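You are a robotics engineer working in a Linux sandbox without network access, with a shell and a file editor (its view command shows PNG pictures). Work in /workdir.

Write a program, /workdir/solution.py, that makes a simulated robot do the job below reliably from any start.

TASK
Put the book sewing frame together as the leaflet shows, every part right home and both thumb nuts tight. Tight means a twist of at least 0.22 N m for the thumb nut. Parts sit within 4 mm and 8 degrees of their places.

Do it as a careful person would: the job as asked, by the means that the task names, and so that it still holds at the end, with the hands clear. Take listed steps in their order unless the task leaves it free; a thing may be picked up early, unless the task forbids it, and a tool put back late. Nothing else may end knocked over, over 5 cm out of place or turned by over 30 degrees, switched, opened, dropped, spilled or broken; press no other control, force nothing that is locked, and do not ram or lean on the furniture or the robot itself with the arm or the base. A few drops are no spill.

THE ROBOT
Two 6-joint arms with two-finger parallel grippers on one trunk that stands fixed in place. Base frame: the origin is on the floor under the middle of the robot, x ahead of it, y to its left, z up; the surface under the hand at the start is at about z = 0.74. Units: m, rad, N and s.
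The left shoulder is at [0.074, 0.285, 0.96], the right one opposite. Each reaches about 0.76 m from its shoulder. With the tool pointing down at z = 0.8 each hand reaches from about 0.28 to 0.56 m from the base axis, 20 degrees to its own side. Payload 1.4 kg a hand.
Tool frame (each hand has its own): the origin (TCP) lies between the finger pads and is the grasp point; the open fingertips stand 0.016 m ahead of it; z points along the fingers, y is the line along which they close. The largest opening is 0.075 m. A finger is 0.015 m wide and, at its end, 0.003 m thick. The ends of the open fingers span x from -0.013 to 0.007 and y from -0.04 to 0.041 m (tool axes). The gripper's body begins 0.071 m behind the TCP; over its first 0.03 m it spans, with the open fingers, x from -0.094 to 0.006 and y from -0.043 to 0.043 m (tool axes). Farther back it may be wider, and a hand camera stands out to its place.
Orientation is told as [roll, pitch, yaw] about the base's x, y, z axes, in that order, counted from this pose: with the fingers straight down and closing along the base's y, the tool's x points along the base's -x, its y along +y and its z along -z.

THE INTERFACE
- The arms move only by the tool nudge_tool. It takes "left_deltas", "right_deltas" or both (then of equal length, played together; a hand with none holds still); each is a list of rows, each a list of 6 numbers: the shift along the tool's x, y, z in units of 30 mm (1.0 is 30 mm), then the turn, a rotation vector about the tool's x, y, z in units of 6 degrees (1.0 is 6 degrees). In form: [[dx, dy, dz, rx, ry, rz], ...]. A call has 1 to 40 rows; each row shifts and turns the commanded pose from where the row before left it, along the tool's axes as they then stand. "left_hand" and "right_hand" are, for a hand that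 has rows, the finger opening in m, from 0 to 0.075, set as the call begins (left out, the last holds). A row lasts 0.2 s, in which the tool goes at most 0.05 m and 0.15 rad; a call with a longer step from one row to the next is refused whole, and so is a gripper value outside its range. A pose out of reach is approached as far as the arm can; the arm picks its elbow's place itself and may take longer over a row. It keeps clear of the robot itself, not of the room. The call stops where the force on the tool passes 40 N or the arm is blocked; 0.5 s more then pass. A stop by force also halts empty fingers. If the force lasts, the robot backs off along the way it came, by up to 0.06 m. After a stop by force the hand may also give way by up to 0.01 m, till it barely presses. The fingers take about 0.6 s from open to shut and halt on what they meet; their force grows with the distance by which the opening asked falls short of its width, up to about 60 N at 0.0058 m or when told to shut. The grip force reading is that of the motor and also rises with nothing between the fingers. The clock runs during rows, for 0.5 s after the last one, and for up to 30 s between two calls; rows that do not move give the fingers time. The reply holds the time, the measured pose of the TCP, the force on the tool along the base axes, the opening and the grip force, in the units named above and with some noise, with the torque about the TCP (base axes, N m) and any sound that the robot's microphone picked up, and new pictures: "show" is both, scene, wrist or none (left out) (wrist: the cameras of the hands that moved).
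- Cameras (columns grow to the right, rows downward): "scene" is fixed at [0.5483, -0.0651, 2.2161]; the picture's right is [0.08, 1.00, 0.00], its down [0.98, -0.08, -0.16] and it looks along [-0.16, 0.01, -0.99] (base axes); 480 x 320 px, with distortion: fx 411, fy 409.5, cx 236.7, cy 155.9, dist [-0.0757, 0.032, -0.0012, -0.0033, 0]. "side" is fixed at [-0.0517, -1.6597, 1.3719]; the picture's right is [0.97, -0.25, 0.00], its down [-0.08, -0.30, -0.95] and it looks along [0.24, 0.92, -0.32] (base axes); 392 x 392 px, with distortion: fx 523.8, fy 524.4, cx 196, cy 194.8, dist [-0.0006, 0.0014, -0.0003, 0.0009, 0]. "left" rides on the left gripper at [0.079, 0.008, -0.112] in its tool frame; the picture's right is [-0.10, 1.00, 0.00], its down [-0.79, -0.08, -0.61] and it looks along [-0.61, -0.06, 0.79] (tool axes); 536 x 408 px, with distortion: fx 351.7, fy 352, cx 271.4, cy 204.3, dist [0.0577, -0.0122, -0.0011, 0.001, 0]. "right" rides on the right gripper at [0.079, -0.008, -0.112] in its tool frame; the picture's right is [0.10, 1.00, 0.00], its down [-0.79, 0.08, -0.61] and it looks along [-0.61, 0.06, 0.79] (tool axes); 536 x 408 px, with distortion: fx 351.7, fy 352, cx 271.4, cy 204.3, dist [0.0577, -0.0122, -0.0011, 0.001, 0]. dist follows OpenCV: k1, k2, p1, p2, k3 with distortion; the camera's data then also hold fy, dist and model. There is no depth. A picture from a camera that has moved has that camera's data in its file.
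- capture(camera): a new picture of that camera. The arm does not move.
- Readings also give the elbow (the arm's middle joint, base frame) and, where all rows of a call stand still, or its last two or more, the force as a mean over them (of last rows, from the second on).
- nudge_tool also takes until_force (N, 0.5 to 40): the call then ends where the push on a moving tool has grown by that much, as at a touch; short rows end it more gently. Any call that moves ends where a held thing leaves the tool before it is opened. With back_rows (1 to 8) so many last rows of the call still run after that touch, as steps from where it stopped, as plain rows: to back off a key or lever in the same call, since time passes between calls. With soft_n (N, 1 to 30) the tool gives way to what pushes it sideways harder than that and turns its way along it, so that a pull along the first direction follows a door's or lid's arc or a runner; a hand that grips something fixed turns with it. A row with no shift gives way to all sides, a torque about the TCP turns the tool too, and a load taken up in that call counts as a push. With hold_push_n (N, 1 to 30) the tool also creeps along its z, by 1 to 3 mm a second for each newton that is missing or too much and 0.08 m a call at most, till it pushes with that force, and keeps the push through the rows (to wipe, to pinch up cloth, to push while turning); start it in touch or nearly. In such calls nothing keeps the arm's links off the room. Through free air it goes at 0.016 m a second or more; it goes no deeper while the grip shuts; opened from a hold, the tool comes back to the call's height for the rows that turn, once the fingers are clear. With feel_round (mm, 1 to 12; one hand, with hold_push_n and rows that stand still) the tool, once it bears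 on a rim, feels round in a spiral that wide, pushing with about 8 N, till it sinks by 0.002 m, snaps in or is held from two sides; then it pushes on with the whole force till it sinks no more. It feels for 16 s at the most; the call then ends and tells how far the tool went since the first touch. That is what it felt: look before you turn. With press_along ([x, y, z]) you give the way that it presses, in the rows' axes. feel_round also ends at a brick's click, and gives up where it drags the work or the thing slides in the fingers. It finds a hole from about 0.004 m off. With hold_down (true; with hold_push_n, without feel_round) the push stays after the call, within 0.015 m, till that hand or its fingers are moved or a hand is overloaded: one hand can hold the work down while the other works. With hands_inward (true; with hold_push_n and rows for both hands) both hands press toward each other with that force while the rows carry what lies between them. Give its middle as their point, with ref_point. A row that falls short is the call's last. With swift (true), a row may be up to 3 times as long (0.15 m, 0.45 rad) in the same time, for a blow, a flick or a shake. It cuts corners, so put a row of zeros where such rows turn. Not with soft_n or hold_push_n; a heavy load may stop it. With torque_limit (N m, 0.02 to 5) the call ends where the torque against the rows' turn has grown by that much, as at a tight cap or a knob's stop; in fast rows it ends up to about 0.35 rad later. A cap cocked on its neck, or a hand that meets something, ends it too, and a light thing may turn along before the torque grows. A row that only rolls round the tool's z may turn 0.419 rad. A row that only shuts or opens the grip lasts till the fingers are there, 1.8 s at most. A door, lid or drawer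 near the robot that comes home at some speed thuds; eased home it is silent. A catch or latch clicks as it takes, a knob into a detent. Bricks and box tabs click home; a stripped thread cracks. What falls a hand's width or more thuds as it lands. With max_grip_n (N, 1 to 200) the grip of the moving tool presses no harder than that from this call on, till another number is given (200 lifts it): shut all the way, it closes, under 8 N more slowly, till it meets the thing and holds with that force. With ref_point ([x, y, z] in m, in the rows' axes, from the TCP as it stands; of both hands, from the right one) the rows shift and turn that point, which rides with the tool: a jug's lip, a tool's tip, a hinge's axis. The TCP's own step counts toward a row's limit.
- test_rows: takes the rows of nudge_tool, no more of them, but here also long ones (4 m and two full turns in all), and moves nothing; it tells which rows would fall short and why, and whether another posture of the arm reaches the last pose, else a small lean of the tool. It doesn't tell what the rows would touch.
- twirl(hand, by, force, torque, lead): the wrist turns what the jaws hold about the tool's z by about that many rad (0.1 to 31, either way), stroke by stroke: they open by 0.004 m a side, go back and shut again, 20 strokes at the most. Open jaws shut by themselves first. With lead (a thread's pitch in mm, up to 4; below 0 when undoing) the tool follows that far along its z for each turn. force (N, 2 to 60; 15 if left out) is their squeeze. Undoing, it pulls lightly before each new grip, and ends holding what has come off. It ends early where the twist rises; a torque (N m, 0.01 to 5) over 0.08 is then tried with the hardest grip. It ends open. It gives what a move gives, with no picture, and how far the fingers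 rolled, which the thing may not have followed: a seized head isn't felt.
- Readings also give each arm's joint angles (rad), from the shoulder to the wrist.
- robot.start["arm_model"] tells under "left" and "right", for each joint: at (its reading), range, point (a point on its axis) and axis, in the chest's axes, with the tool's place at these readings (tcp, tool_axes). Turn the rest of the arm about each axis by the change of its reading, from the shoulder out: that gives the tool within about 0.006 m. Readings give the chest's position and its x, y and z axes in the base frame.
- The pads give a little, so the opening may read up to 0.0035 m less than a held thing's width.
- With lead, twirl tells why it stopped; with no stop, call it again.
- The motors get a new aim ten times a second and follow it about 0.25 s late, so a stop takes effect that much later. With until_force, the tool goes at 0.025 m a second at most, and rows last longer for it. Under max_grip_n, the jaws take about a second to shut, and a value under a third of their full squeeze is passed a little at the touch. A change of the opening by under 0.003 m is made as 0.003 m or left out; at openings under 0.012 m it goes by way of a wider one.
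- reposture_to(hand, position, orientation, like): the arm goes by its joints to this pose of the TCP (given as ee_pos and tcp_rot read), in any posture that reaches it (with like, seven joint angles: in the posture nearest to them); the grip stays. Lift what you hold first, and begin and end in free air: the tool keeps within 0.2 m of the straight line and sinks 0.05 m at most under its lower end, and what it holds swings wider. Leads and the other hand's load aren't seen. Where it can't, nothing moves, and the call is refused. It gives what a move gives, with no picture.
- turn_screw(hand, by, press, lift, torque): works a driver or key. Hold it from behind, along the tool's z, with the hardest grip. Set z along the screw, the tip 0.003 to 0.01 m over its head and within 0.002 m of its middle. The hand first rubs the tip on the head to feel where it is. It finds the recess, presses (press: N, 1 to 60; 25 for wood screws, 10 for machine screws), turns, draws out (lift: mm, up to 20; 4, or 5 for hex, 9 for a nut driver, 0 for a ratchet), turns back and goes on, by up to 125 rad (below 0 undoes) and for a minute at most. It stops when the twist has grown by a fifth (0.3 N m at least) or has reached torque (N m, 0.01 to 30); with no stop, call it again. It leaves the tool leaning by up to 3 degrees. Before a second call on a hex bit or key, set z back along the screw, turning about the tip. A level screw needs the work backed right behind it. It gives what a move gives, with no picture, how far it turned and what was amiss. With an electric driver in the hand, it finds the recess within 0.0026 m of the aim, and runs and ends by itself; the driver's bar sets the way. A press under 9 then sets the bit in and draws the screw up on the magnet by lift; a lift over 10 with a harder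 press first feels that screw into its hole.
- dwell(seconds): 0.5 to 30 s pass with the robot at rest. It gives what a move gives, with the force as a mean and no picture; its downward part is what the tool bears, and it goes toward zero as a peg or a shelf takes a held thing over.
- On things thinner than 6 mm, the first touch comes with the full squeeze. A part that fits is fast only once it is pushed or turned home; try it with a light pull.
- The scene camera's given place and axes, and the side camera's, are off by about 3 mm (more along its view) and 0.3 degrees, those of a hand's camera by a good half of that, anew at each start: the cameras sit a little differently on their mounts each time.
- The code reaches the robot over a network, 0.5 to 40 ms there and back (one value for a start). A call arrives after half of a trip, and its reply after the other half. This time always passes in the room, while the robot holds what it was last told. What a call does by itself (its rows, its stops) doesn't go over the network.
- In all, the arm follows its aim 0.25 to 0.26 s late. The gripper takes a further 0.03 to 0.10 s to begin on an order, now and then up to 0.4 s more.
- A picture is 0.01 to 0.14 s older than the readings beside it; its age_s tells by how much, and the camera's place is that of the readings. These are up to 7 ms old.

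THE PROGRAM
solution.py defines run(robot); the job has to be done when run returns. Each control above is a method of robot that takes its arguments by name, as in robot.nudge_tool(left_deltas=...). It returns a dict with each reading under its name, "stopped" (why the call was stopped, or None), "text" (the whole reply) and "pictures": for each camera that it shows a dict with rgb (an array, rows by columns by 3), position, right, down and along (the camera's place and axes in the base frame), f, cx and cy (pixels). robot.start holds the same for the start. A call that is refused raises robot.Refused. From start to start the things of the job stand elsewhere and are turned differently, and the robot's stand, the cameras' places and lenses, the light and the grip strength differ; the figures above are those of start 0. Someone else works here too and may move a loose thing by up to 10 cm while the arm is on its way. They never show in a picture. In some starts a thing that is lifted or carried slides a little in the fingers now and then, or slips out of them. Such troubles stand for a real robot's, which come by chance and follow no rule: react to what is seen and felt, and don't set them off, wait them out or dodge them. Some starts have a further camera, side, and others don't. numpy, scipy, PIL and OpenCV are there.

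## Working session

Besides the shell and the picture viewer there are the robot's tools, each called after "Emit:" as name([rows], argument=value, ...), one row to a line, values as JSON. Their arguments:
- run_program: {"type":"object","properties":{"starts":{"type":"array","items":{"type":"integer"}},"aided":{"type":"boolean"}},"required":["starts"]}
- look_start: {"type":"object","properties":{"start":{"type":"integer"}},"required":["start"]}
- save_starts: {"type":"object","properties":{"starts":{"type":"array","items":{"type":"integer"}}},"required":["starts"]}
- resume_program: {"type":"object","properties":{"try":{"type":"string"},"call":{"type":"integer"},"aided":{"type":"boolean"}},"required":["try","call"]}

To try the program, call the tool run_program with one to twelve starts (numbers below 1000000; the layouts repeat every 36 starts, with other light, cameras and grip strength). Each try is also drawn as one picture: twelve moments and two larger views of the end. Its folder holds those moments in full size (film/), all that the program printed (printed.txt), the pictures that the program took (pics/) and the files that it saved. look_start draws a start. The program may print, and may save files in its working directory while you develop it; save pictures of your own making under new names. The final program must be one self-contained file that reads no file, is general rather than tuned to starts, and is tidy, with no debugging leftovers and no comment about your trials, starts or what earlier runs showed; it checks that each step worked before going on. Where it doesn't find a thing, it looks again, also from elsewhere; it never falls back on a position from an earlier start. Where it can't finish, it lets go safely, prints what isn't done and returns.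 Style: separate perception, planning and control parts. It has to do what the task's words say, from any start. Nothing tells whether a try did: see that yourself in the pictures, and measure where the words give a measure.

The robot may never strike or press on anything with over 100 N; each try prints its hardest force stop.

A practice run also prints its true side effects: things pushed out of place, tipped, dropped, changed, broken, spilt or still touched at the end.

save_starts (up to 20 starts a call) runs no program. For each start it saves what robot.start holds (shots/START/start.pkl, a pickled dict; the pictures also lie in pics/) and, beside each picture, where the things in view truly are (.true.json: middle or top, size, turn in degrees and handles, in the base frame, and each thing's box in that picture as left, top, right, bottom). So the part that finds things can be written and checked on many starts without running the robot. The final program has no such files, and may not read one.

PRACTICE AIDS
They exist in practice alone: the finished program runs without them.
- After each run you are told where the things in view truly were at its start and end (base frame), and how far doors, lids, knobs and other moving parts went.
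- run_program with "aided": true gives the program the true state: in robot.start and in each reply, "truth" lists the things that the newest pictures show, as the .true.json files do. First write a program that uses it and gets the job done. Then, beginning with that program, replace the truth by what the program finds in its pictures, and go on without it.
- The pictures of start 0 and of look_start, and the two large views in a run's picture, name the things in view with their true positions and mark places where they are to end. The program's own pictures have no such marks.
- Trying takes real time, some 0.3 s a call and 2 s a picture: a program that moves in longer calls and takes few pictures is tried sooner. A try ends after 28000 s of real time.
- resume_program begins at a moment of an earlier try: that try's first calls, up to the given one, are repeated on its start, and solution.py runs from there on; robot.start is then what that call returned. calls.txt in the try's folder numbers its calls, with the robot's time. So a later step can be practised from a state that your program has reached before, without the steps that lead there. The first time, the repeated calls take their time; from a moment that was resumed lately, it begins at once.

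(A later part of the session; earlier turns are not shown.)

```bash
cd /workdir; cat $(ls -d runs/* | tail -1)/printed.txt | grep -v '^\.$'
```

```text
go 1 1.0 [-1.1  2.2 -2.1] [-0.3 -0.5 -0.2]
    p3 stand True 0.98/100 [-3.1  6.3  4.2] [ 2.5 -1.3  1. ]
    p3 bed True 0.80/121 [-0.2 -0.9  0.7] [0.  0.1 0.4]
    p3 anchor True 0.69/52 [ 0.3 -0.1  0.1] [-1.   0.2  0.1]
 line [-3.  -0.5 -1.8] [0.  0.7 0. ]
    p4 stand True 0.98/120 [ 0.7  0.6 -0.2] [ 0.2 -0.1 -0.2]
    p4 bed True 0.77/78 [ 0.2 -0.5 -0.1] [-0.  -0.   0.1]
    p4 anchor True 0.75/49 [-0.1 -0.3  0. ] [-0.4  0.1  0.1]
 line [-0.4 -1.  -0.2] [ 0.   0.1 -0.1]
 at [-0.7  0.2 -0.2] [-0.1 -0.1  0.1]
 grip 0.0271 57.4
    p5 stand True 0.96/105 [-0.5  0.  -0.3] [0.1 0.1 0. ]
    p5 bed True 0.82/71 [0.1 0.2 0. ] [ 0.  0. -0.]
    p5 anchor True 0.83/26 [-0.2 -3.9  1.5] [-4.6  0.   1. ]
 line [ 0.2 -0.   1. ] [-0.1 -0.3 -0. ]
    p6 stand True 0.99/117 [0.  0.5 0.7] [ 0.  -0.1 -0. ]
    p6 bed True 0.80/111 [-0.1 -0.3  0. ] [-0.  0.  0.]
    p6 anchor True 0.82/51 [0.3 3.8 0.3] [ 6.8  0.2 -0.2]
 inhand [ 0.1 -0.8  0.4] [2.1 0.2 0.9] 0.0271
go 2 4.2 [-4.5 -0.8 -5.7] [-0.5 -0.7  0.1]
    p7 bed True 0.94/180 [-1.1 -0.6  0.7] [-0.1  0.4 -0. ]
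    p7 anchor True 0.92/47 [-0.1  0.  -0.1] [ 0.4 -0.  -0.2]
 line [-0.5 -0.2  0.5] [-0.  -0.1  0. ]
    p8 bed True 0.85/192 [0.2 0.7 0. ] [ 0.  -0.1 -0.1]
    p8 anchor True 0.77/47 [ 0.  -0.1 -0.1] [ 0.  -0.1 -0.2]
 rel [ 0.  -1.1 16.4] [ 0.  -0.  -0.1]
 settle [-0.5  0.4 14.9] [-0.   0.2 -0.1]
 settle [ 0.2  0.1 15.5] [ 0.1 -0.2  0. ]
 settle [ 0.2  0.1 15.5] [ 0.1 -0.2  0. ]
 settle [ 0.2  0.1 15.5] [ 0.1 -0.2  0. ]
 line [0.9 0.3 2. ] [-0.1 -0.   0.1]
 rel [-0.3  0.9  8. ] [ 0.   0.1 -0.1]
    p9 bed True 0.81/184 [ 0.2 -0.  -0.2] [ 0.   0.  -0.1]
    p9 anchor True 0.88/33 [-0.1 -0.4  0. ] [-0.6  0.2 -0.2]
 seen [-0.6  0.6  8.2] [-0.6  0.3 -0.2]
 line [-0.3 -0.4 -0.4] [0.1 0.7 0.1]
 rel [ 0.4 -0.7 -0.4] [-0.7 -0.1 -0.2]
    p10 bed True 0.78/176 [ 0.1 -0.7 -0.6] [-0.  -0.1  0.1]
    p10 anchor True 0.82/25 [ 0.4 -0.8  0.2] [-1.3 -0.5  0.2]
 seen [ 0.8 -0.9  0.4] [-1.9 -0.5 -0. ]
 line [ 1.1  0.1 -1.2] [-0.1 -0.1  0.1]
    p11 bed True 0.84/202 [0.7 1.3 1.2] [ 0.1  0.  -0.1]
    p11 anchor True 0.84/52 [ 0.3 -0.6 -1.2] [-1.9 -0.8 -1.5]
 final [ 28.  -41.6  13.5] [-3.7 -1.2 -1.6]
go 2 2.7 [-2.3  1.3 -1.2] [-0.1 -0.4 -0.1]
    p12 stand True 0.99/146 [ 0.7 -0.6  0.4] [-0.1 -0.1  0. ]
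    p12 bed True 0.74/73 [ 0.1 -0.1 -0.6] [-0.  -0.1  0. ]
    p12 anchor True 0.77/49 [-0.1 -0.2 -0. ] [-0.8  0.2  0.2]
 line [-3.4 -1.  -1.6] [ 0.2  0.7 -0. ]
    p13 stand True 0.98/157 [-0.5 -0.3 -0.5] [0.1 0.1 0. ]
    p13 bed True 0.75/73 [ 0.1  0.  -0.2] [-0. -0. -0.]
    p13 anchor True 0.76/49 [-0.  -0.3 -0. ] [-0.3  0.1  0.1]
 line [-1.1 -0.2  1. ] [ 0.1  0.2 -0. ]
 at [-3.2  0.4 -0.4] [ 0.1 -0.2 -0. ]
 grip 0.0271 56.7
    p14 stand True 0.97/149 [ 0.2 -0.2  0.3] [ 0.1  0.  -0.1]
    p14 bed True 0.76/78 [ 0.2  0.4 -1.1] [-0.1 -0.1 -0.1]
    p14 anchor True 0.82/29 [-0.7 -1.9  0.6] [-2.7  0.7  1.6]
 line [-2.1 -0.3 -2.7] [ 0.1  0.4 -0. ]
    p15 stand True 0.98/159 [0.1 0.3 0.2] [0.1 0.  0. ]
    p15 bed True 0.70/94 [ 0.2  0.1 -0.4] [-0. -0. -0.]
    p15 anchor True 0.87/51 [0.2 2.3 0.5] [ 4.9 -0.3 -0.9]
 inhand [-0.1 -3.2 -0.1] [2.  0.5 0.6] 0.0271
go 3 3.6 [-4.3  3.1 -3.4] [-1.2 -0.6 -0.3]
    p16 bed True 0.96/148 [ 0.8  0.5 -0.6] [-0.1  0.1 -0.2]
    p16 anchor True 0.92/51 [ 0.1  0.1 -0.1] [ 0.3 -0.3 -0.4]
 line [ 1.2 -1.1  0.6] [-0.  -0.1  0.3]
    p17 bed True 0.83/157 [-1.  -0.7  0.1] [ 0.1 -0.   0.1]
    p17 anchor True 0.83/51 [-0.1  0.1 -0. ] [ 0. -0. -0.]
 rel [ 2.   1.8 16.5] [ 0.   0.1 -0.4]
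 settle [-2.1 -0.9 14. ] [-0.1 -0.1  0.3]
 settle [-0.   0.  14.2] [-0.  0. -0.]
 settle [-0.   0.  14.2] [-0.  0. -0.]
 settle [-0.   0.  14.2] [-0.  0. -0.]
 line [0.1 0.9 1.7] [-0.2 -0.2 -0. ]
 rel [-1.   0.2  7.6] [0.2 0.2 0.1]
    p18 bed True 0.78/164 [-0.4 -0.4  0.1] [0.  0.  0.1]
    p18 anchor True 0.78/37 [ 0.  -0.2 -0.1] [-0.1 -0.1 -0.4]
 seen [-0.6  0.4  7.5] [ 0.   0.  -0.4]
 line [-0.7 -0.2 -0.4] [-0.1  0.2  0.3]
 rel [ 0.1 -0.8 -0.4] [-0.2  0.2 -0.3]
    p19 bed True 0.75/160 [ 0.1 -0.7 -0.8] [-0. -0.  0.]
    p19 anchor True 0.73/33 [ 1.  -1.5  0.5] [-2.1 -1.4  0.2]
 seen [ 0.9 -1.6  0.6] [-2.2 -1.2 -0. ]
 line [-0.9 -0.8 -0.9] [0.2 0.2 0.1]
    p20 bed True 0.81/174 [0.6 1.  1.3] [ 0.1 -0.  -0.1]
    p20 anchor True 0.75/53 [-0.1 -1.3 -0.4] [-1.2  0.3 -0.8]
 final [ 81.5 -42.5  14.9] [-3.3 -0.8 -0.8]
[ 5.4 20.6 14.7 12.7 10.7  8.7] [-0.3 -2.   1.7 -3.5 -1.5 -0.4] [-16.6   1.4   0.6  27.  -33.9   9.5   3.4   9.   -2.2  -2.1   1.8   0.9   6.5  -1.4   0.9]
```

```bash
cd /workdir; wc -l src/*.py dev/*.py; cat src/a_basics.py src/b_shapes.py
```

```text
  148 src/a_basics.py
  158 src/b_shapes.py
   98 src/c_parts.py
  145 src/d_vision.py
  152 src/e_world.py
  101 src/f_eyes.py
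  117 src/h_plan.py
  146 src/k_arm.py
   26 dev/c1.py
   32 dev/c2.py
   42 dev/dbg.py
    9 dev/e1.py
   15 dev/e2.py
   23 dev/e3.py
   28 dev/e4.py
   14 dev/e5.py
   14 dev/e6.py
   53 dev/e7.py
   11 dev/e7r.py
   30 dev/g1.py
   34 dev/g2.py
   16 dev/g3.py
   43 dev/g4.py
   50 dev/g5.py
   72 dev/lib0.py
   15 dev/mont.py
   15 dev/p6.py
   56 dev/vis0.py
 1663 total
"""Puts the book sewing frame together: anchors, uprights, collars, crossbar, thumb nuts, hangers.

Units are m, rad and N. A pose is a 4 x 4 matrix, and a twist is a shift followed by a rotation vector.
"""
import functools
import itertools
import math
from collections import namedtuple

import cv2
import numpy as np
from scipy.ndimage import gaussian_filter1d
from scipy.spatial.transform import Rotation

# ======================================================================================================
# Geometry
# ======================================================================================================

MM = 0.001
DEG = math.pi / 180
X, Y, Z = np.eye(3)
SIDES = {"left": 1, "right": -1}


class Setback(Exception):
    """A step did not work out."""


def norm(v):
    return np.linalg.norm(v, axis=-1)


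def unit(v):
    v = np.asarray(v, float)
    return v / np.maximum(norm(v), 1e-12)[..., None]


def rot_x(a):
    c, s = math.cos(a), math.sin(a)
    return np.array([[1, 0, 0], [0, c, -s], [0, s, c]])


def rot_y(a):
    c, s = math.cos(a), math.sin(a)
    return np.array([[c, 0, s], [0, 1, 0], [-s, 0, c]])


def rot_z(a):
    c, s = math.cos(a), math.sin(a)
    return np.array([[c, -s, 0], [s, c, 0], [0, 0, 1]])


def rot(vector):
    return cv2.Rodrigues(np.array(vector, float))[0]


def rot_vector(matrix):
    skew = np.array([matrix[2, 1] - matrix[1, 2], matrix[0, 2] - matrix[2, 0], matrix[1, 0] - matrix[0, 1]]) / 2
    sine, cosine = math.sqrt(skew @ skew), (matrix[0, 0] + matrix[1, 1] + matrix[2, 2] - 1) / 2
    if cosine < -0.99:
        return Rotation.from_matrix(matrix[:3, :3]).as_rotvec()
    return skew if sine < 1e-9 else skew * math.atan2(sine, cosine) / sine


def pose(place=(0, 0, 0), axes=None):
    out = np.eye(4)
    out[:3, 3] = place
    if axes is not None:
        out[:3, :3] = axes
    return out


def inverse(t):
    return pose(-t[:3, 3] @ t[:3, :3], t[:3, :3].T)


def apply(t, points):
    return np.asarray(points) @ t[:3, :3].T + t[:3, 3]


def from_twist(twist):
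    return pose(twist[:3], rot(twist[3:6]))


def twist_between(a, b):
    """The twist, in the axes of a, that takes pose a to pose b."""
    step = inverse(a) @ b
    return np.concatenate([step[:3, 3], rot_vector(step)])


def heading(t):
    return math.atan2(t[1, 0], t[0, 0])


def turned_about(point, axes):
    return pose(point - axes @ point, axes)


# ------------------------------------------------------------------------------------------------------
# The arms. Joints: base yaw, shoulder, elbow, wrist pitch, wrist yaw, roll.
# ------------------------------------------------------------------------------------------------------

LINKS = np.array([[0.02, 0, 0], [0, 0, 0.264], [-0.06, 0, 0.245], [0, 0, 0.074], [0, 0, 0], [0.044, 0, 0.1663]])
JOINT_TURNS = (rot_z, rot_y, rot_y, rot_y, rot_x, rot_z)
JOINT_AXES = (2, 1, 1, 1, 0, 2)


class Kinematics:
    def __init__(self, base):
        self.base = np.asarray(base, float)

    def frames(self, q):
        """The places of the six joints and the TCP, and the axes of the link behind each joint."""
        places, axes, turn = [self.base], [], np.eye(3)
        for angle, joint_turn, link in zip(q, JOINT_TURNS, LINKS):
            turn = turn @ joint_turn(angle)
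            axes.append(turn)
            places.append(places[-1] + turn @ link)
        return places, axes

    def tool(self, q):
        places, axes = self.frames(q)
        return pose(places[-1], axes[-1])

    def jacobian(self, q):
        places, axes = self.frames(q)
        lines = np.array([a[:, k] for a, k in zip(axes, JOINT_AXES)])
        return np.vstack([np.cross(lines, places[-1] - np.array(places[:-1])).T, lines.T])

    def joints(self, tool):
        """The joint angles for a tool pose, or None where the arm is too short."""
        wrist = tool[:3, 3] - tool[:3, :3] @ LINKS[5] - self.base
        yaw = math.atan2(wrist[1], wrist[0])
        m = rot_z(-yaw) @ tool[:3, :3]
        pitch = math.atan2(m[0, 2], m[2, 2]) % (2 * math.pi)
        out = math.hypot(wrist[0], wrist[1]) - LINKS[0, 0] - LINKS[3, 2] * math.sin(pitch)
        up = wrist[2] - LINKS[3, 2] * math.cos(pitch)
        upper, fore = LINKS[1, 2], math.hypot(LINKS[2, 0], LINKS[2, 2])
        cosine = (out * out + up * up - upper * upper - fore * fore) / (2 * upper * fore)
        if abs(cosine) > 1:
            return None
        bend = math.acos(cosine)
        shoulder = math.atan2(out, up) - math.atan2(fore * math.sin(bend), upper + fore * cosine)
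        elbow = bend + math.atan2(-LINKS[2, 0], LINKS[2, 2])
        return np.array([yaw, shoulder, elbow, pitch - shoulder - elbow,
                         math.asin(max(-1.0, min(1.0, -m[1, 2]))), math.atan2(m[1, 0], m[1, 1])])


# ------------------------------------------------------------------------------------------------------
# Shapes: solids for clearance and occlusion, edges for matching against pictures
# ------------------------------------------------------------------------------------------------------

# How log(red, green, blue) falls when an edge is crossed from the inside out. ANY takes every contrast.
WOOD, HOLE, BRASS, TEAL, RED, BLACK, ANY = range(7)
CONTRASTS = np.array([[1, -1, 0], [0.33, 0.33, 0.33], [0.5, 0.5, -1], [-1, 0, 1], [1, -1, 0],
                      [0, -1, 0], [0, 0, 0]], np.float32)

Solid = namedtuple("Solid", "centre half round")
Edges = namedtuple("Edges", "points tangents outward kinds")


def spaced(length, step):
    count = max(1, round(length / step))
    return ((np.arange(count) + 0.5) / count - 0.5) * length * 0.9


class Shape:
    """Boxes and upright cylinders, given in mm."""

    def __init__(self, kind, step):
        self.kind, self.step = kind, step * MM
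        self.solids = []
        self.corners = np.zeros((0, 15))
        self.rods = np.zeros((0, 5))
        self.surface = np.zeros((0, 3))

    def _edge(self, point, tangent, first, second, kind, bevel=0.0, crease=False):
        """One sample of the edge between two faces with the given normals."""
        row = np.concatenate([point - bevel * (first + second), tangent, first, second, [kind, bevel, crease]])
        self.corners = np.vstack([self.corners, row])
        if kind != HOLE:
            self.surface = np.vstack([self.surface, point])

    def box(self, centre, size, kind=None, bevel=0.0, creases=True):
        centre, half = np.array(centre) * MM, np.array(size) * MM / 2
        self.solids.append(Solid(centre, half, False))
        for along, a, b in ((X, Y, Z), (Y, Z, X), (Z, X, Y)):
            for sign_a, sign_b, t in itertools.product((1, -1), (1, -1), spaced(2 * half @ along, self.step)):
                first, second = sign_a * a, sign_b * b
                self._edge(centre + half * (first + second) + t * along, along, first, second,
                           self.kind if kind is None else kind, bevel * MM, creases)
        return self

    def cylinder(self, diameter, low, high, kind=None, bevel=0.0, ends=(-1, 1)):
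        kind = self.kind if kind is None else kind
        radius, centre, half = diameter * MM / 2, Z * (low + high) * MM / 2, (high - low) * MM / 2
        self.solids.append(Solid(centre, np.array([radius, radius, half]), True))
        for end, out in itertools.product(ends, self._spokes(radius)):
            self._edge(centre + radius * out + end * half * Z, np.cross(Z, out), out, end * Z, kind, bevel * MM)
        for t in spaced(2 * (half - bevel * MM), self.step):
            self.rods = np.vstack([self.rods, [*(centre + t * Z), radius, kind]])
            self.surface = np.vstack([self.surface, centre + t * Z + radius * np.array([X, -X, Y, -Y])])
        return self

    def octagon(self, diameter, height):
        """An eight-sided prism with corners on the axes."""
        radius, half = diameter * MM / 2, height * MM / 2
        flat, side = radius * math.cos(math.pi / 8), 2 * radius * math.sin(math.pi / 8)
        self.solids.append(Solid(half * Z, np.array([flat, flat, half]), True))
        for k in range(8):
            out, corner, following = (rot_z((k + part) * math.pi / 4) @ X for part in (0.5, 1, 1.5))
            along = np.cross(Z, out)
            for end, t in itertools.product((-1, 1), spaced(side, self.step)):
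                self._edge(flat * out + t * along + (1 + end) * half * Z, along, out, end * Z, self.kind, 0.8 * MM)
            for t in spaced(2 * half, self.step):
                self._edge(radius * corner + (half + t) * Z, Z, out, following, self.kind)
        return self

    def window(self, level, length, height, thickness, kind):
        """An opening through a plate that stands in the x-z plane."""
        for along, out, size, depth in ((X, Z, length, height), (Z, X, height, length)):
            for sign, face, t in itertools.product((1, -1), (Y, -Y), spaced(0.6 * size * MM, self.step)):
                point = t * along + (level * Z + sign * out * depth / 2 + face * thickness / 2) * MM
                self._edge(point, along, face, -sign * out, kind)
                self.corners[-1, 14] = -1
        return self

    def round_hole(self, centre, diameter, face=Z):
        radius = diameter * MM / 2
        for out in self._spokes(radius):
            self._edge(np.array(centre) * MM + radius * out, np.cross(Z, out), face, -out, HOLE)
        return self

    def square_hole(self, centre, length, width, face=Z):
        across = np.cross(face, X)
        for along, out, size, depth in ((X, across, length, width), (across, X, width, length)):
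            for sign, t in itertools.product((1, -1), spaced(0.85 * size * MM, min(self.step, 3 * MM))):
                point = np.array(centre) * MM + t * along + sign * out * depth * MM / 2
                self._edge(point, along, face, -sign * out, HOLE)
        return self

    def middle(self):
        return (self.surface.min(0) + self.surface.max(0)) / 2

    def radius(self):
        return norm(self.surface - self.middle).max() + 0.01

    def _spokes(self, radius):
        count = max(12, round(2 * math.pi * radius / self.step))
        return [rot_z(2 * math.pi * k / count) @ X for k in range(count)]

    def edges(self, eye):
        """The edge samples that face an eye at this place."""
        c = self.corners
        core, tangent, first, second = c[:, 0:3], c[:, 3:6], c[:, 6:9], c[:, 9:12]
        kind, bevel, crease = c[:, 12].astype(int), c[:, 13:14], c[:, 14] > 0
        sight = unit(eye - core)
        a, b = (sight * first).sum(1), (sight * second).sum(1)
        out = unit(np.cross(tangent, sight))
        out *= np.sign((out * (first + second)).sum(1))[:, None]
        rim = (kind == HOLE) & (a > 0.15)
        outline = (kind != HOLE) & (a * b < 0) & ((c[:, 14] >= 0) | (abs(a) > 0.55))
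        inner = (kind != HOLE) & crease & (np.minimum(a, b) > 0.2)
        points = core + bevel * np.where(inner[:, None], unit(first + second), out)
        out[rim] = second[rim]
        keep = rim | outline | inner
        found = [(points[keep], tangent[keep], out[keep], np.where(inner, ANY, kind)[keep])]
        if len(self.rods):
            centre, radius = self.rods[:, :3], self.rods[:, 3:4]
            level = (eye - centre) * [1, 1, 0]
            near = np.minimum(radius / np.maximum(norm(level), 1e-6)[:, None], 1)
            for sign in (1, -1):
                out = near * unit(level) + sign * np.sqrt(1 - near ** 2) * np.cross(Z, unit(level))
                found.append((centre + radius * out, np.tile(Z, (len(out), 1)), out, self.rods[:, 4].astype(int)))
        return Edges(*(np.concatenate(column) for column in zip(*found)))

    def hides(self, eye, points, grow):
        """Which of the points lie in or behind the shape, grown by a margin."""
        hidden = np.zeros(len(points), bool)
        sight = points - eye
        sight = np.where(abs(sight) < 1e-9, 1e-9, sight)
        for centre, half, is_round in self.solids:
            origin, half = eye - centre, half + grow
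            a, b = (-half - origin) / sight, (half - origin) / sight
            enter, leave = np.minimum(a, b).max(1), np.maximum(a, b).min(1)
            if is_round:
                square = (sight[:, :2] ** 2).sum(1)
                middle = -(sight[:, :2] @ origin[:2]) / square
                chord = np.sqrt(np.maximum(middle ** 2 - (origin[:2] @ origin[:2] - half[0] ** 2) / square, 0))
                enter, leave = np.maximum(enter, middle - chord), np.minimum(leave, middle + chord)
            hidden |= np.maximum(enter, 0) < np.minimum(leave, 1)
        return hidden

    def distance(self, points):
        """The signed distance of points from the shape."""
        best = np.inf
        for centre, half, is_round in self.solids:
            d = abs(points - centre) - half
            if is_round:
                d = np.stack([norm((points - centre)[..., :2]) - half[0], d[..., 2]], -1)
            best = np.minimum(best, norm(np.maximum(d, 0)) + np.minimum(d.max(-1), 0))
        return best
```

```bash
cd /workdir; cat src/c_parts.py src/d_vision.py
```

```text
# ------------------------------------------------------------------------------------------------------
# The kit. Each part's frame lies at the middle of its lower end, z up as it sits in the finished frame.
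# ------------------------------------------------------------------------------------------------------

POSTS = (-132, 132)
TAPES = (-81, -27, 27, 81)
SLOT_LINE = -40


def bed_shape():
    shape = Shape(WOOD, 6).box((0, 0, 13), (320, 150, 26))
    for x in POSTS:
        shape.square_hole((x, SLOT_LINE, 26), 17, 17)
    for x in TAPES:
        shape.square_hole((x, SLOT_LINE, 26), 29.4, 5.2)
    return shape


def stand_shape(outer):
    shape = Shape(WOOD, 5).box((0, 0, 14), (180, 125, 28))
    return shape.square_hole((0, 37.5, 28), 15.6, 5).square_hole((-60.5 * outer, 37.5, 28), 15.6, 5)


def anchor_shape():
    shape = Shape(BRASS, 2).box((0, 0, 17), (28, 4, 34), bevel=0.5, creases=False)
    return shape.window(21, 17, 10, 4, BRASS)


def upright_shape():
    shape = Shape(WOOD, 4).box((0, 0, 9), (16, 16, 18), kind=ANY)
    shape.cylinder(27, 18, 29).cylinder(21, 31, 113, ends=()).cylinder(27, 115, 128)
    return shape.cylinder(7, 128, 180, kind=ANY, bevel=1, ends=(1,))


def collar_shape():
    shape = Shape(TEAL, 2.5).cylinder(30, 0, 20, bevel=1.2)
    return shape.round_hole((0, 0, 20), 8.7).round_hole((0, 0, 0), 8.7, -Z)


def crossbar_shape():
    shape = Shape(WOOD, 5).box((0, 0, 8), (304, 28, 16))
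    for z, face in ((16, Z), (0, -Z)):
        for x in POSTS:
            shape.round_hole((x, 0, z), 9.6, face)
        for x in TAPES:
            shape.square_hole((x, 0, z), 15.2, 4.8, face)
    return shape


def nut_shape():
    return Shape(RED, 2.5).octagon(36, 18).round_hole((0, 0, 18), 8.4).round_hole((0, 0, 0), 8.4, -Z)


def hanger_shape():
    shape = Shape(ANY, 2).box((0, 0, 21), (14, 3.5, 42), bevel=0.3, creases=False).window(8.7, 9, 8.5, 3.5, ANY)
    return shape.cylinder(20, 42, 56, kind=BLACK, bevel=2)


SHAPES = {"bed": bed_shape(), "anchor": anchor_shape(), "upright": upright_shape(), "collar": collar_shape(),
          "crossbar": crossbar_shape(), "nut": nut_shape(), "hanger": hanger_shape()}

# One finger in tool axes, y counted outward from its pad: two convex pieces and the outline that the camera sees.
FINGER_END = np.array([[6.5, 0, 16], [6.5, 2.8, 16], [-7.5, 0, 14], [-7.5, 2.8, 14]]) * MM
FINGER_KNEE = np.array([[6.5, 0, -12], [6.5, 7.5, -12], [-29, 0, -12], [-29, 7.5, -12]]) * MM
FINGER_ROOT = np.array([[6.7, 0, -56], [6.7, 25, -56], [-72, 0, -56], [-72, 25, -56]]) * MM
FINGER_OUTLINE = np.array([[[6.2, 2.65, 15.5], [6.3, 7.45, -11.9]], [[6.3, 7.45, -11.9], [6.6, 21.2, -45.8]],
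                           [[5.0, 0.2, 16.05], [-7.5, -0.25, 13.85]], [[-7.5, -0.25, 13.85], [-45.2, 1.65, -30.7]],
                           [[5.7, 1.55, 15.75], [5.5, 1.3, 15.85]]]) * MM
WIDEST = 0.075


def hand_balls(opening):
    """Balls (x, y, z, radius) in tool axes that stand for a hand with its camera. The fingers come first."""
    rings = [FINGER_END + t * (FINGER_KNEE - FINGER_END) for t in (0, 0.25, 0.5, 0.75)]
    rings += [FINGER_KNEE + t * (FINGER_ROOT - FINGER_KNEE) for t in (0, 0.25, 0.5, 0.75, 1)]
    finger = np.vstack([np.linspace(ring[k], ring[k + 2], 3 + n // 2) for n, ring in enumerate(rings) for k in (0, 1)])
    finger = np.column_stack([finger + Y * opening / 2, np.zeros(len(finger))])
    reach = max(0.03, opening / 2 + 0.012)
    body = [[x, y, -0.08, 0.016] for x in np.linspace(-0.082, -0.006, 5) for y in np.linspace(-reach, reach, 6)]
    motors = [[-0.044, 0, z, 0.034] for z in (-0.115, -0.145, -0.175)]
    camera = [[x, 0, -0.126, 0.013] for x in (0.0, 0.02, 0.04, 0.06)] + [[0.085, 0, -0.12, 0.024]]
    return np.vstack([finger, finger * [1, -1, 1, 1], body, motors, camera])


def arm_balls(kinematics, q):
    """Balls in base axes that stand for an arm from its shoulder to its wrist."""
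    places, axes = kinematics.frames(q)
    knee = places[2] + axes[2] @ [-0.06, 0, 0.03]
    centres = [places[1] + t * (places[2] - places[1]) for t in (0, 0.25, 0.5, 0.75, 1)]
    centres += [knee + t * (places[3] - knee) for t in (0, 0.25, 0.5, 0.75, 1)]
    centres += [places[4] + axes[3] @ [-0.06, 0, 0]]
    return np.column_stack([centres, np.full(len(centres), 0.045)])


def placed_balls(tool, balls):
    return np.column_stack([apply(tool, balls[:, :3]), balls[:, 3]])


# ======================================================================================================
# Perception
# ======================================================================================================

Match = namedtuple("Match", "twist information share count score")


def sample(image, pixels):
    flat = np.ascontiguousarray(pixels.reshape(-1, pixels.shape[-2], 2), np.float32)
    values = cv2.remap(image, flat, None, cv2.INTER_LINEAR, borderMode=cv2.BORDER_REPLICATE)
    return values.reshape(pixels.shape[:-1] + image.shape[2:])


class Picture:
    """One picture with its lens. Points are given in the camera's axes."""

    def __init__(self, camera, data):
        self.camera = camera
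        self.rgb = np.asarray(data["rgb"], np.float32)
        self.size = np.array(self.rgb.shape[1::-1])
        self.focal = np.array([data["f"], data.get("fy", data["f"])], float)
        self.centre = np.array([data["cx"], data["cy"]], float)
        self.distortion = np.array(data.get("dist", np.zeros(5)), float)
        self.covered = np.zeros(self.rgb.shape[:2], np.uint8)
        self._logs = {}

    def logs(self, blur):
        if blur not in self._logs:
            self._logs[blur] = np.log(cv2.GaussianBlur(self.rgb, (0, 0), blur) + 6)
        return self._logs[blur]

    def project(self, points):
        depth = np.maximum(points[..., 2], 1e-3)
        x, y = points[..., 0] / depth, points[..., 1] / depth
        k1, k2, p1, p2, k3 = self.distortion
        r = np.minimum(x * x + y * y, 1.6)
        gain = 1 + r * (k1 + r * (k2 + r * k3)) + 2 * np.clip(p1 * y + p2 * x, -0.05, 0.05)
        return np.stack([x * gain + p2 * r, y * gain + p1 * r], -1) * self.focal + self.centre

    def rays(self, pixels):
        lens = np.array([[self.focal[0], 0, self.centre[0]], [0, self.focal[1], self.centre[1]], [0, 0, 1]])
        flat = cv2.undistortPoints(np.array(pixels, float).reshape(-1, 1, 2), lens, self.distortion)[:, 0]
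        return np.column_stack([flat, np.ones(len(flat))])

    def shows(self, points, border=3):
        """Which points fall inside the picture and are not behind the camera's own hand."""
        pixels = self.project(points)
        inside = (points[..., 2] > 0.03) & ((pixels > border) & (pixels < self.size - 1 - border)).all(-1)
        column, row = np.round(pixels[inside]).astype(int).T
        inside[inside] = self.covered[row, column] == 0
        return inside


class EdgeFit:
    """Finds the pose near a guess at which a shape's edges lie on those of a picture."""

    EDGE_NOISE = 0.3
    INDEPENDENT_SAMPLES = 25

    def __init__(self, picture, visible_edges, guess, covariance):
        self.picture, self.visible_edges, self.guess = picture, visible_edges, guess
        self.covariance = covariance + np.diag([1e-10] * 3 + [1e-8] * 3)
        self.prior = np.linalg.inv(self.covariance)

    def best(self, least=8):
        edges = self.visible_edges(self.guess)
        if len(edges.points) < least:
            return None
        matches = [self._refine(twist, reach, least) for twist, reach in self._starts(edges)]
        return max(filter(None, matches), key=lambda match: match.score, default=None)

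    def _drawn(self, edges, twist):
        """The pixels of the edges, their outward normals, and the pixels' change with the twist."""
        placed = self.guess @ from_twist(twist)
        step, points = 1e-5, edges.points
        moves = [edges.tangents, edges.outward, X, Y, Z] + [np.cross(axis, points) for axis in (X, Y, Z)]
        pixels = self.picture.project(apply(placed, np.array([points] + [points + step * m for m in moves])))
        change = (pixels[1:] - pixels[0]) / step
        normals = unit(change[0][:, ::-1] * [1, -1])
        normals *= np.where((normals * change[1]).sum(1) < 0, -1, 1)[:, None]
        return pixels[0], normals, change[2:].transpose(1, 2, 0)

    def _contrast(self, kinds, pixels, normals, blur):
        """From -1 to 1, how much the picture looks like each edge at these pixels."""
        logs, reach = self.picture.logs(blur), normals * (0.7 + blur)
        fall = sample(logs, pixels - reach) - sample(logs, pixels + reach)
        return np.where(kinds == ANY, 0.7 * np.tanh(norm(fall) / 0.4), np.tanh((fall * CONTRASTS[kinds]).sum(-1) / 0.25))

    def _starts(self, edges):
        """A few distinct twists that look promising, drawn from the prior."""
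        pixels, normals, change = self._drawn(edges, np.zeros(6))
        root = np.linalg.cholesky(self.covariance)
        spread = math.sqrt(((change @ root) ** 2).sum((1, 2)).mean())
        if spread < 1.2:
            return [(np.zeros(6), 3)]
        some = slice(None, None, len(pixels) // 160 + 1)
        pixels, normals, change, kinds = pixels[some], normals[some], change[some], edges.kinds[some]
        blur = 1 if spread < 5 else 2 if spread < 14 else 4
        draws = np.random.default_rng(0).normal(size=(int(min(4000, 150 * spread)), 6)) * 1.3
        draws[0] = 0
        twists = draws @ root.T
        moved = pixels + np.tensordot(twists, change, (1, 2))
        scores = self._contrast(kinds, moved, normals, blur).mean(1) - 0.002 * (draws ** 2).sum(1)
        starts, floor = [], scores.max() - 0.4 * abs(scores.max())
        while len(starts) < 5 and scores.max() >= floor:
            k = scores.argmax()
            starts.append((twists[k], 2 + 2 * blur))
            scores[norm(moved - moved[k]).mean(1) < 1 + 1.5 * blur] = -np.inf
        return starts

    def _offsets(self, kinds, pixels, normals, reach):
        """How far outward the picture's edge lies from each sample, and how sure that is."""
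        steps = np.arange(-reach - 1.5, reach + 1.51, 0.5)
        line = pixels + steps[:, None, None] * normals
        along = normals[:, ::-1] * [1, -1]
        profile = sum(sample(self.picture.rgb, line + k * along) for k in (-1, 0, 1)) / 3
        slope = norm(gaussian_filter1d(profile, 1.4, axis=0, order=1, mode="nearest")) * 2
        peak = (slope >= np.roll(slope, 1, 0)) & (slope > np.roll(slope, -1, 0)) & (abs(steps) <= reach)[:, None]
        sure = np.clip(self._contrast(kinds, line, normals, 0.7) * 2 - 0.2, 0, 1) * np.clip(slope / 3 - 0.5, 0, 1)
        appeal = peak * sure * np.sqrt(slope) * np.exp(-(steps[:, None] / reach) ** 2)
        k, n = appeal[1:-1].argmax(0) + 1, np.arange(len(pixels))
        before, at, after = slope[k - 1, n], slope[k, n], slope[k + 1, n]
        fine = np.clip(0.25 * (before - after) / np.minimum(before - 2 * at + after, -1e-6), -0.5, 0.5)
        return steps[k] + fine, (sure * peak)[k, n]

    def _refine(self, twist, reach, least):
        for turn, reach in enumerate([reach, reach, max(3, reach // 2), 3, 2, 2]):
            if turn % 2 == 0:
                edges = self.visible_edges(self.guess @ from_twist(twist))
                if len(edges.points) < least:
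                    return None
            pixels, normals, change = self._drawn(edges, twist)
            rows = (change * normals[:, :, None]).sum(1)
            offsets, sure = self._offsets(edges.kinds, pixels, normals, reach)
            trust = min(1.0, self.INDEPENDENT_SAMPLES / max(sure.sum(), 1)) / self.EDGE_NOISE ** 2
            for scale in (reach / 2, reach / 3, reach / 4):
                weights = trust * sure / (1 + (offsets / scale) ** 2) ** 2
                information = rows.T @ (weights[:, None] * rows)
                step = np.linalg.solve(information + self.prior, rows.T @ (weights * offsets) - self.prior @ twist)
                twist, offsets = twist + step, offsets - rows @ step
        hits = (sure * np.exp(-(offsets / 0.9) ** 4)).sum()
        score = hits - 0.3 * len(sure) - 0.3 * twist @ self.prior @ twist
        return Match(twist, information, hits / len(sure), len(sure), score)
```

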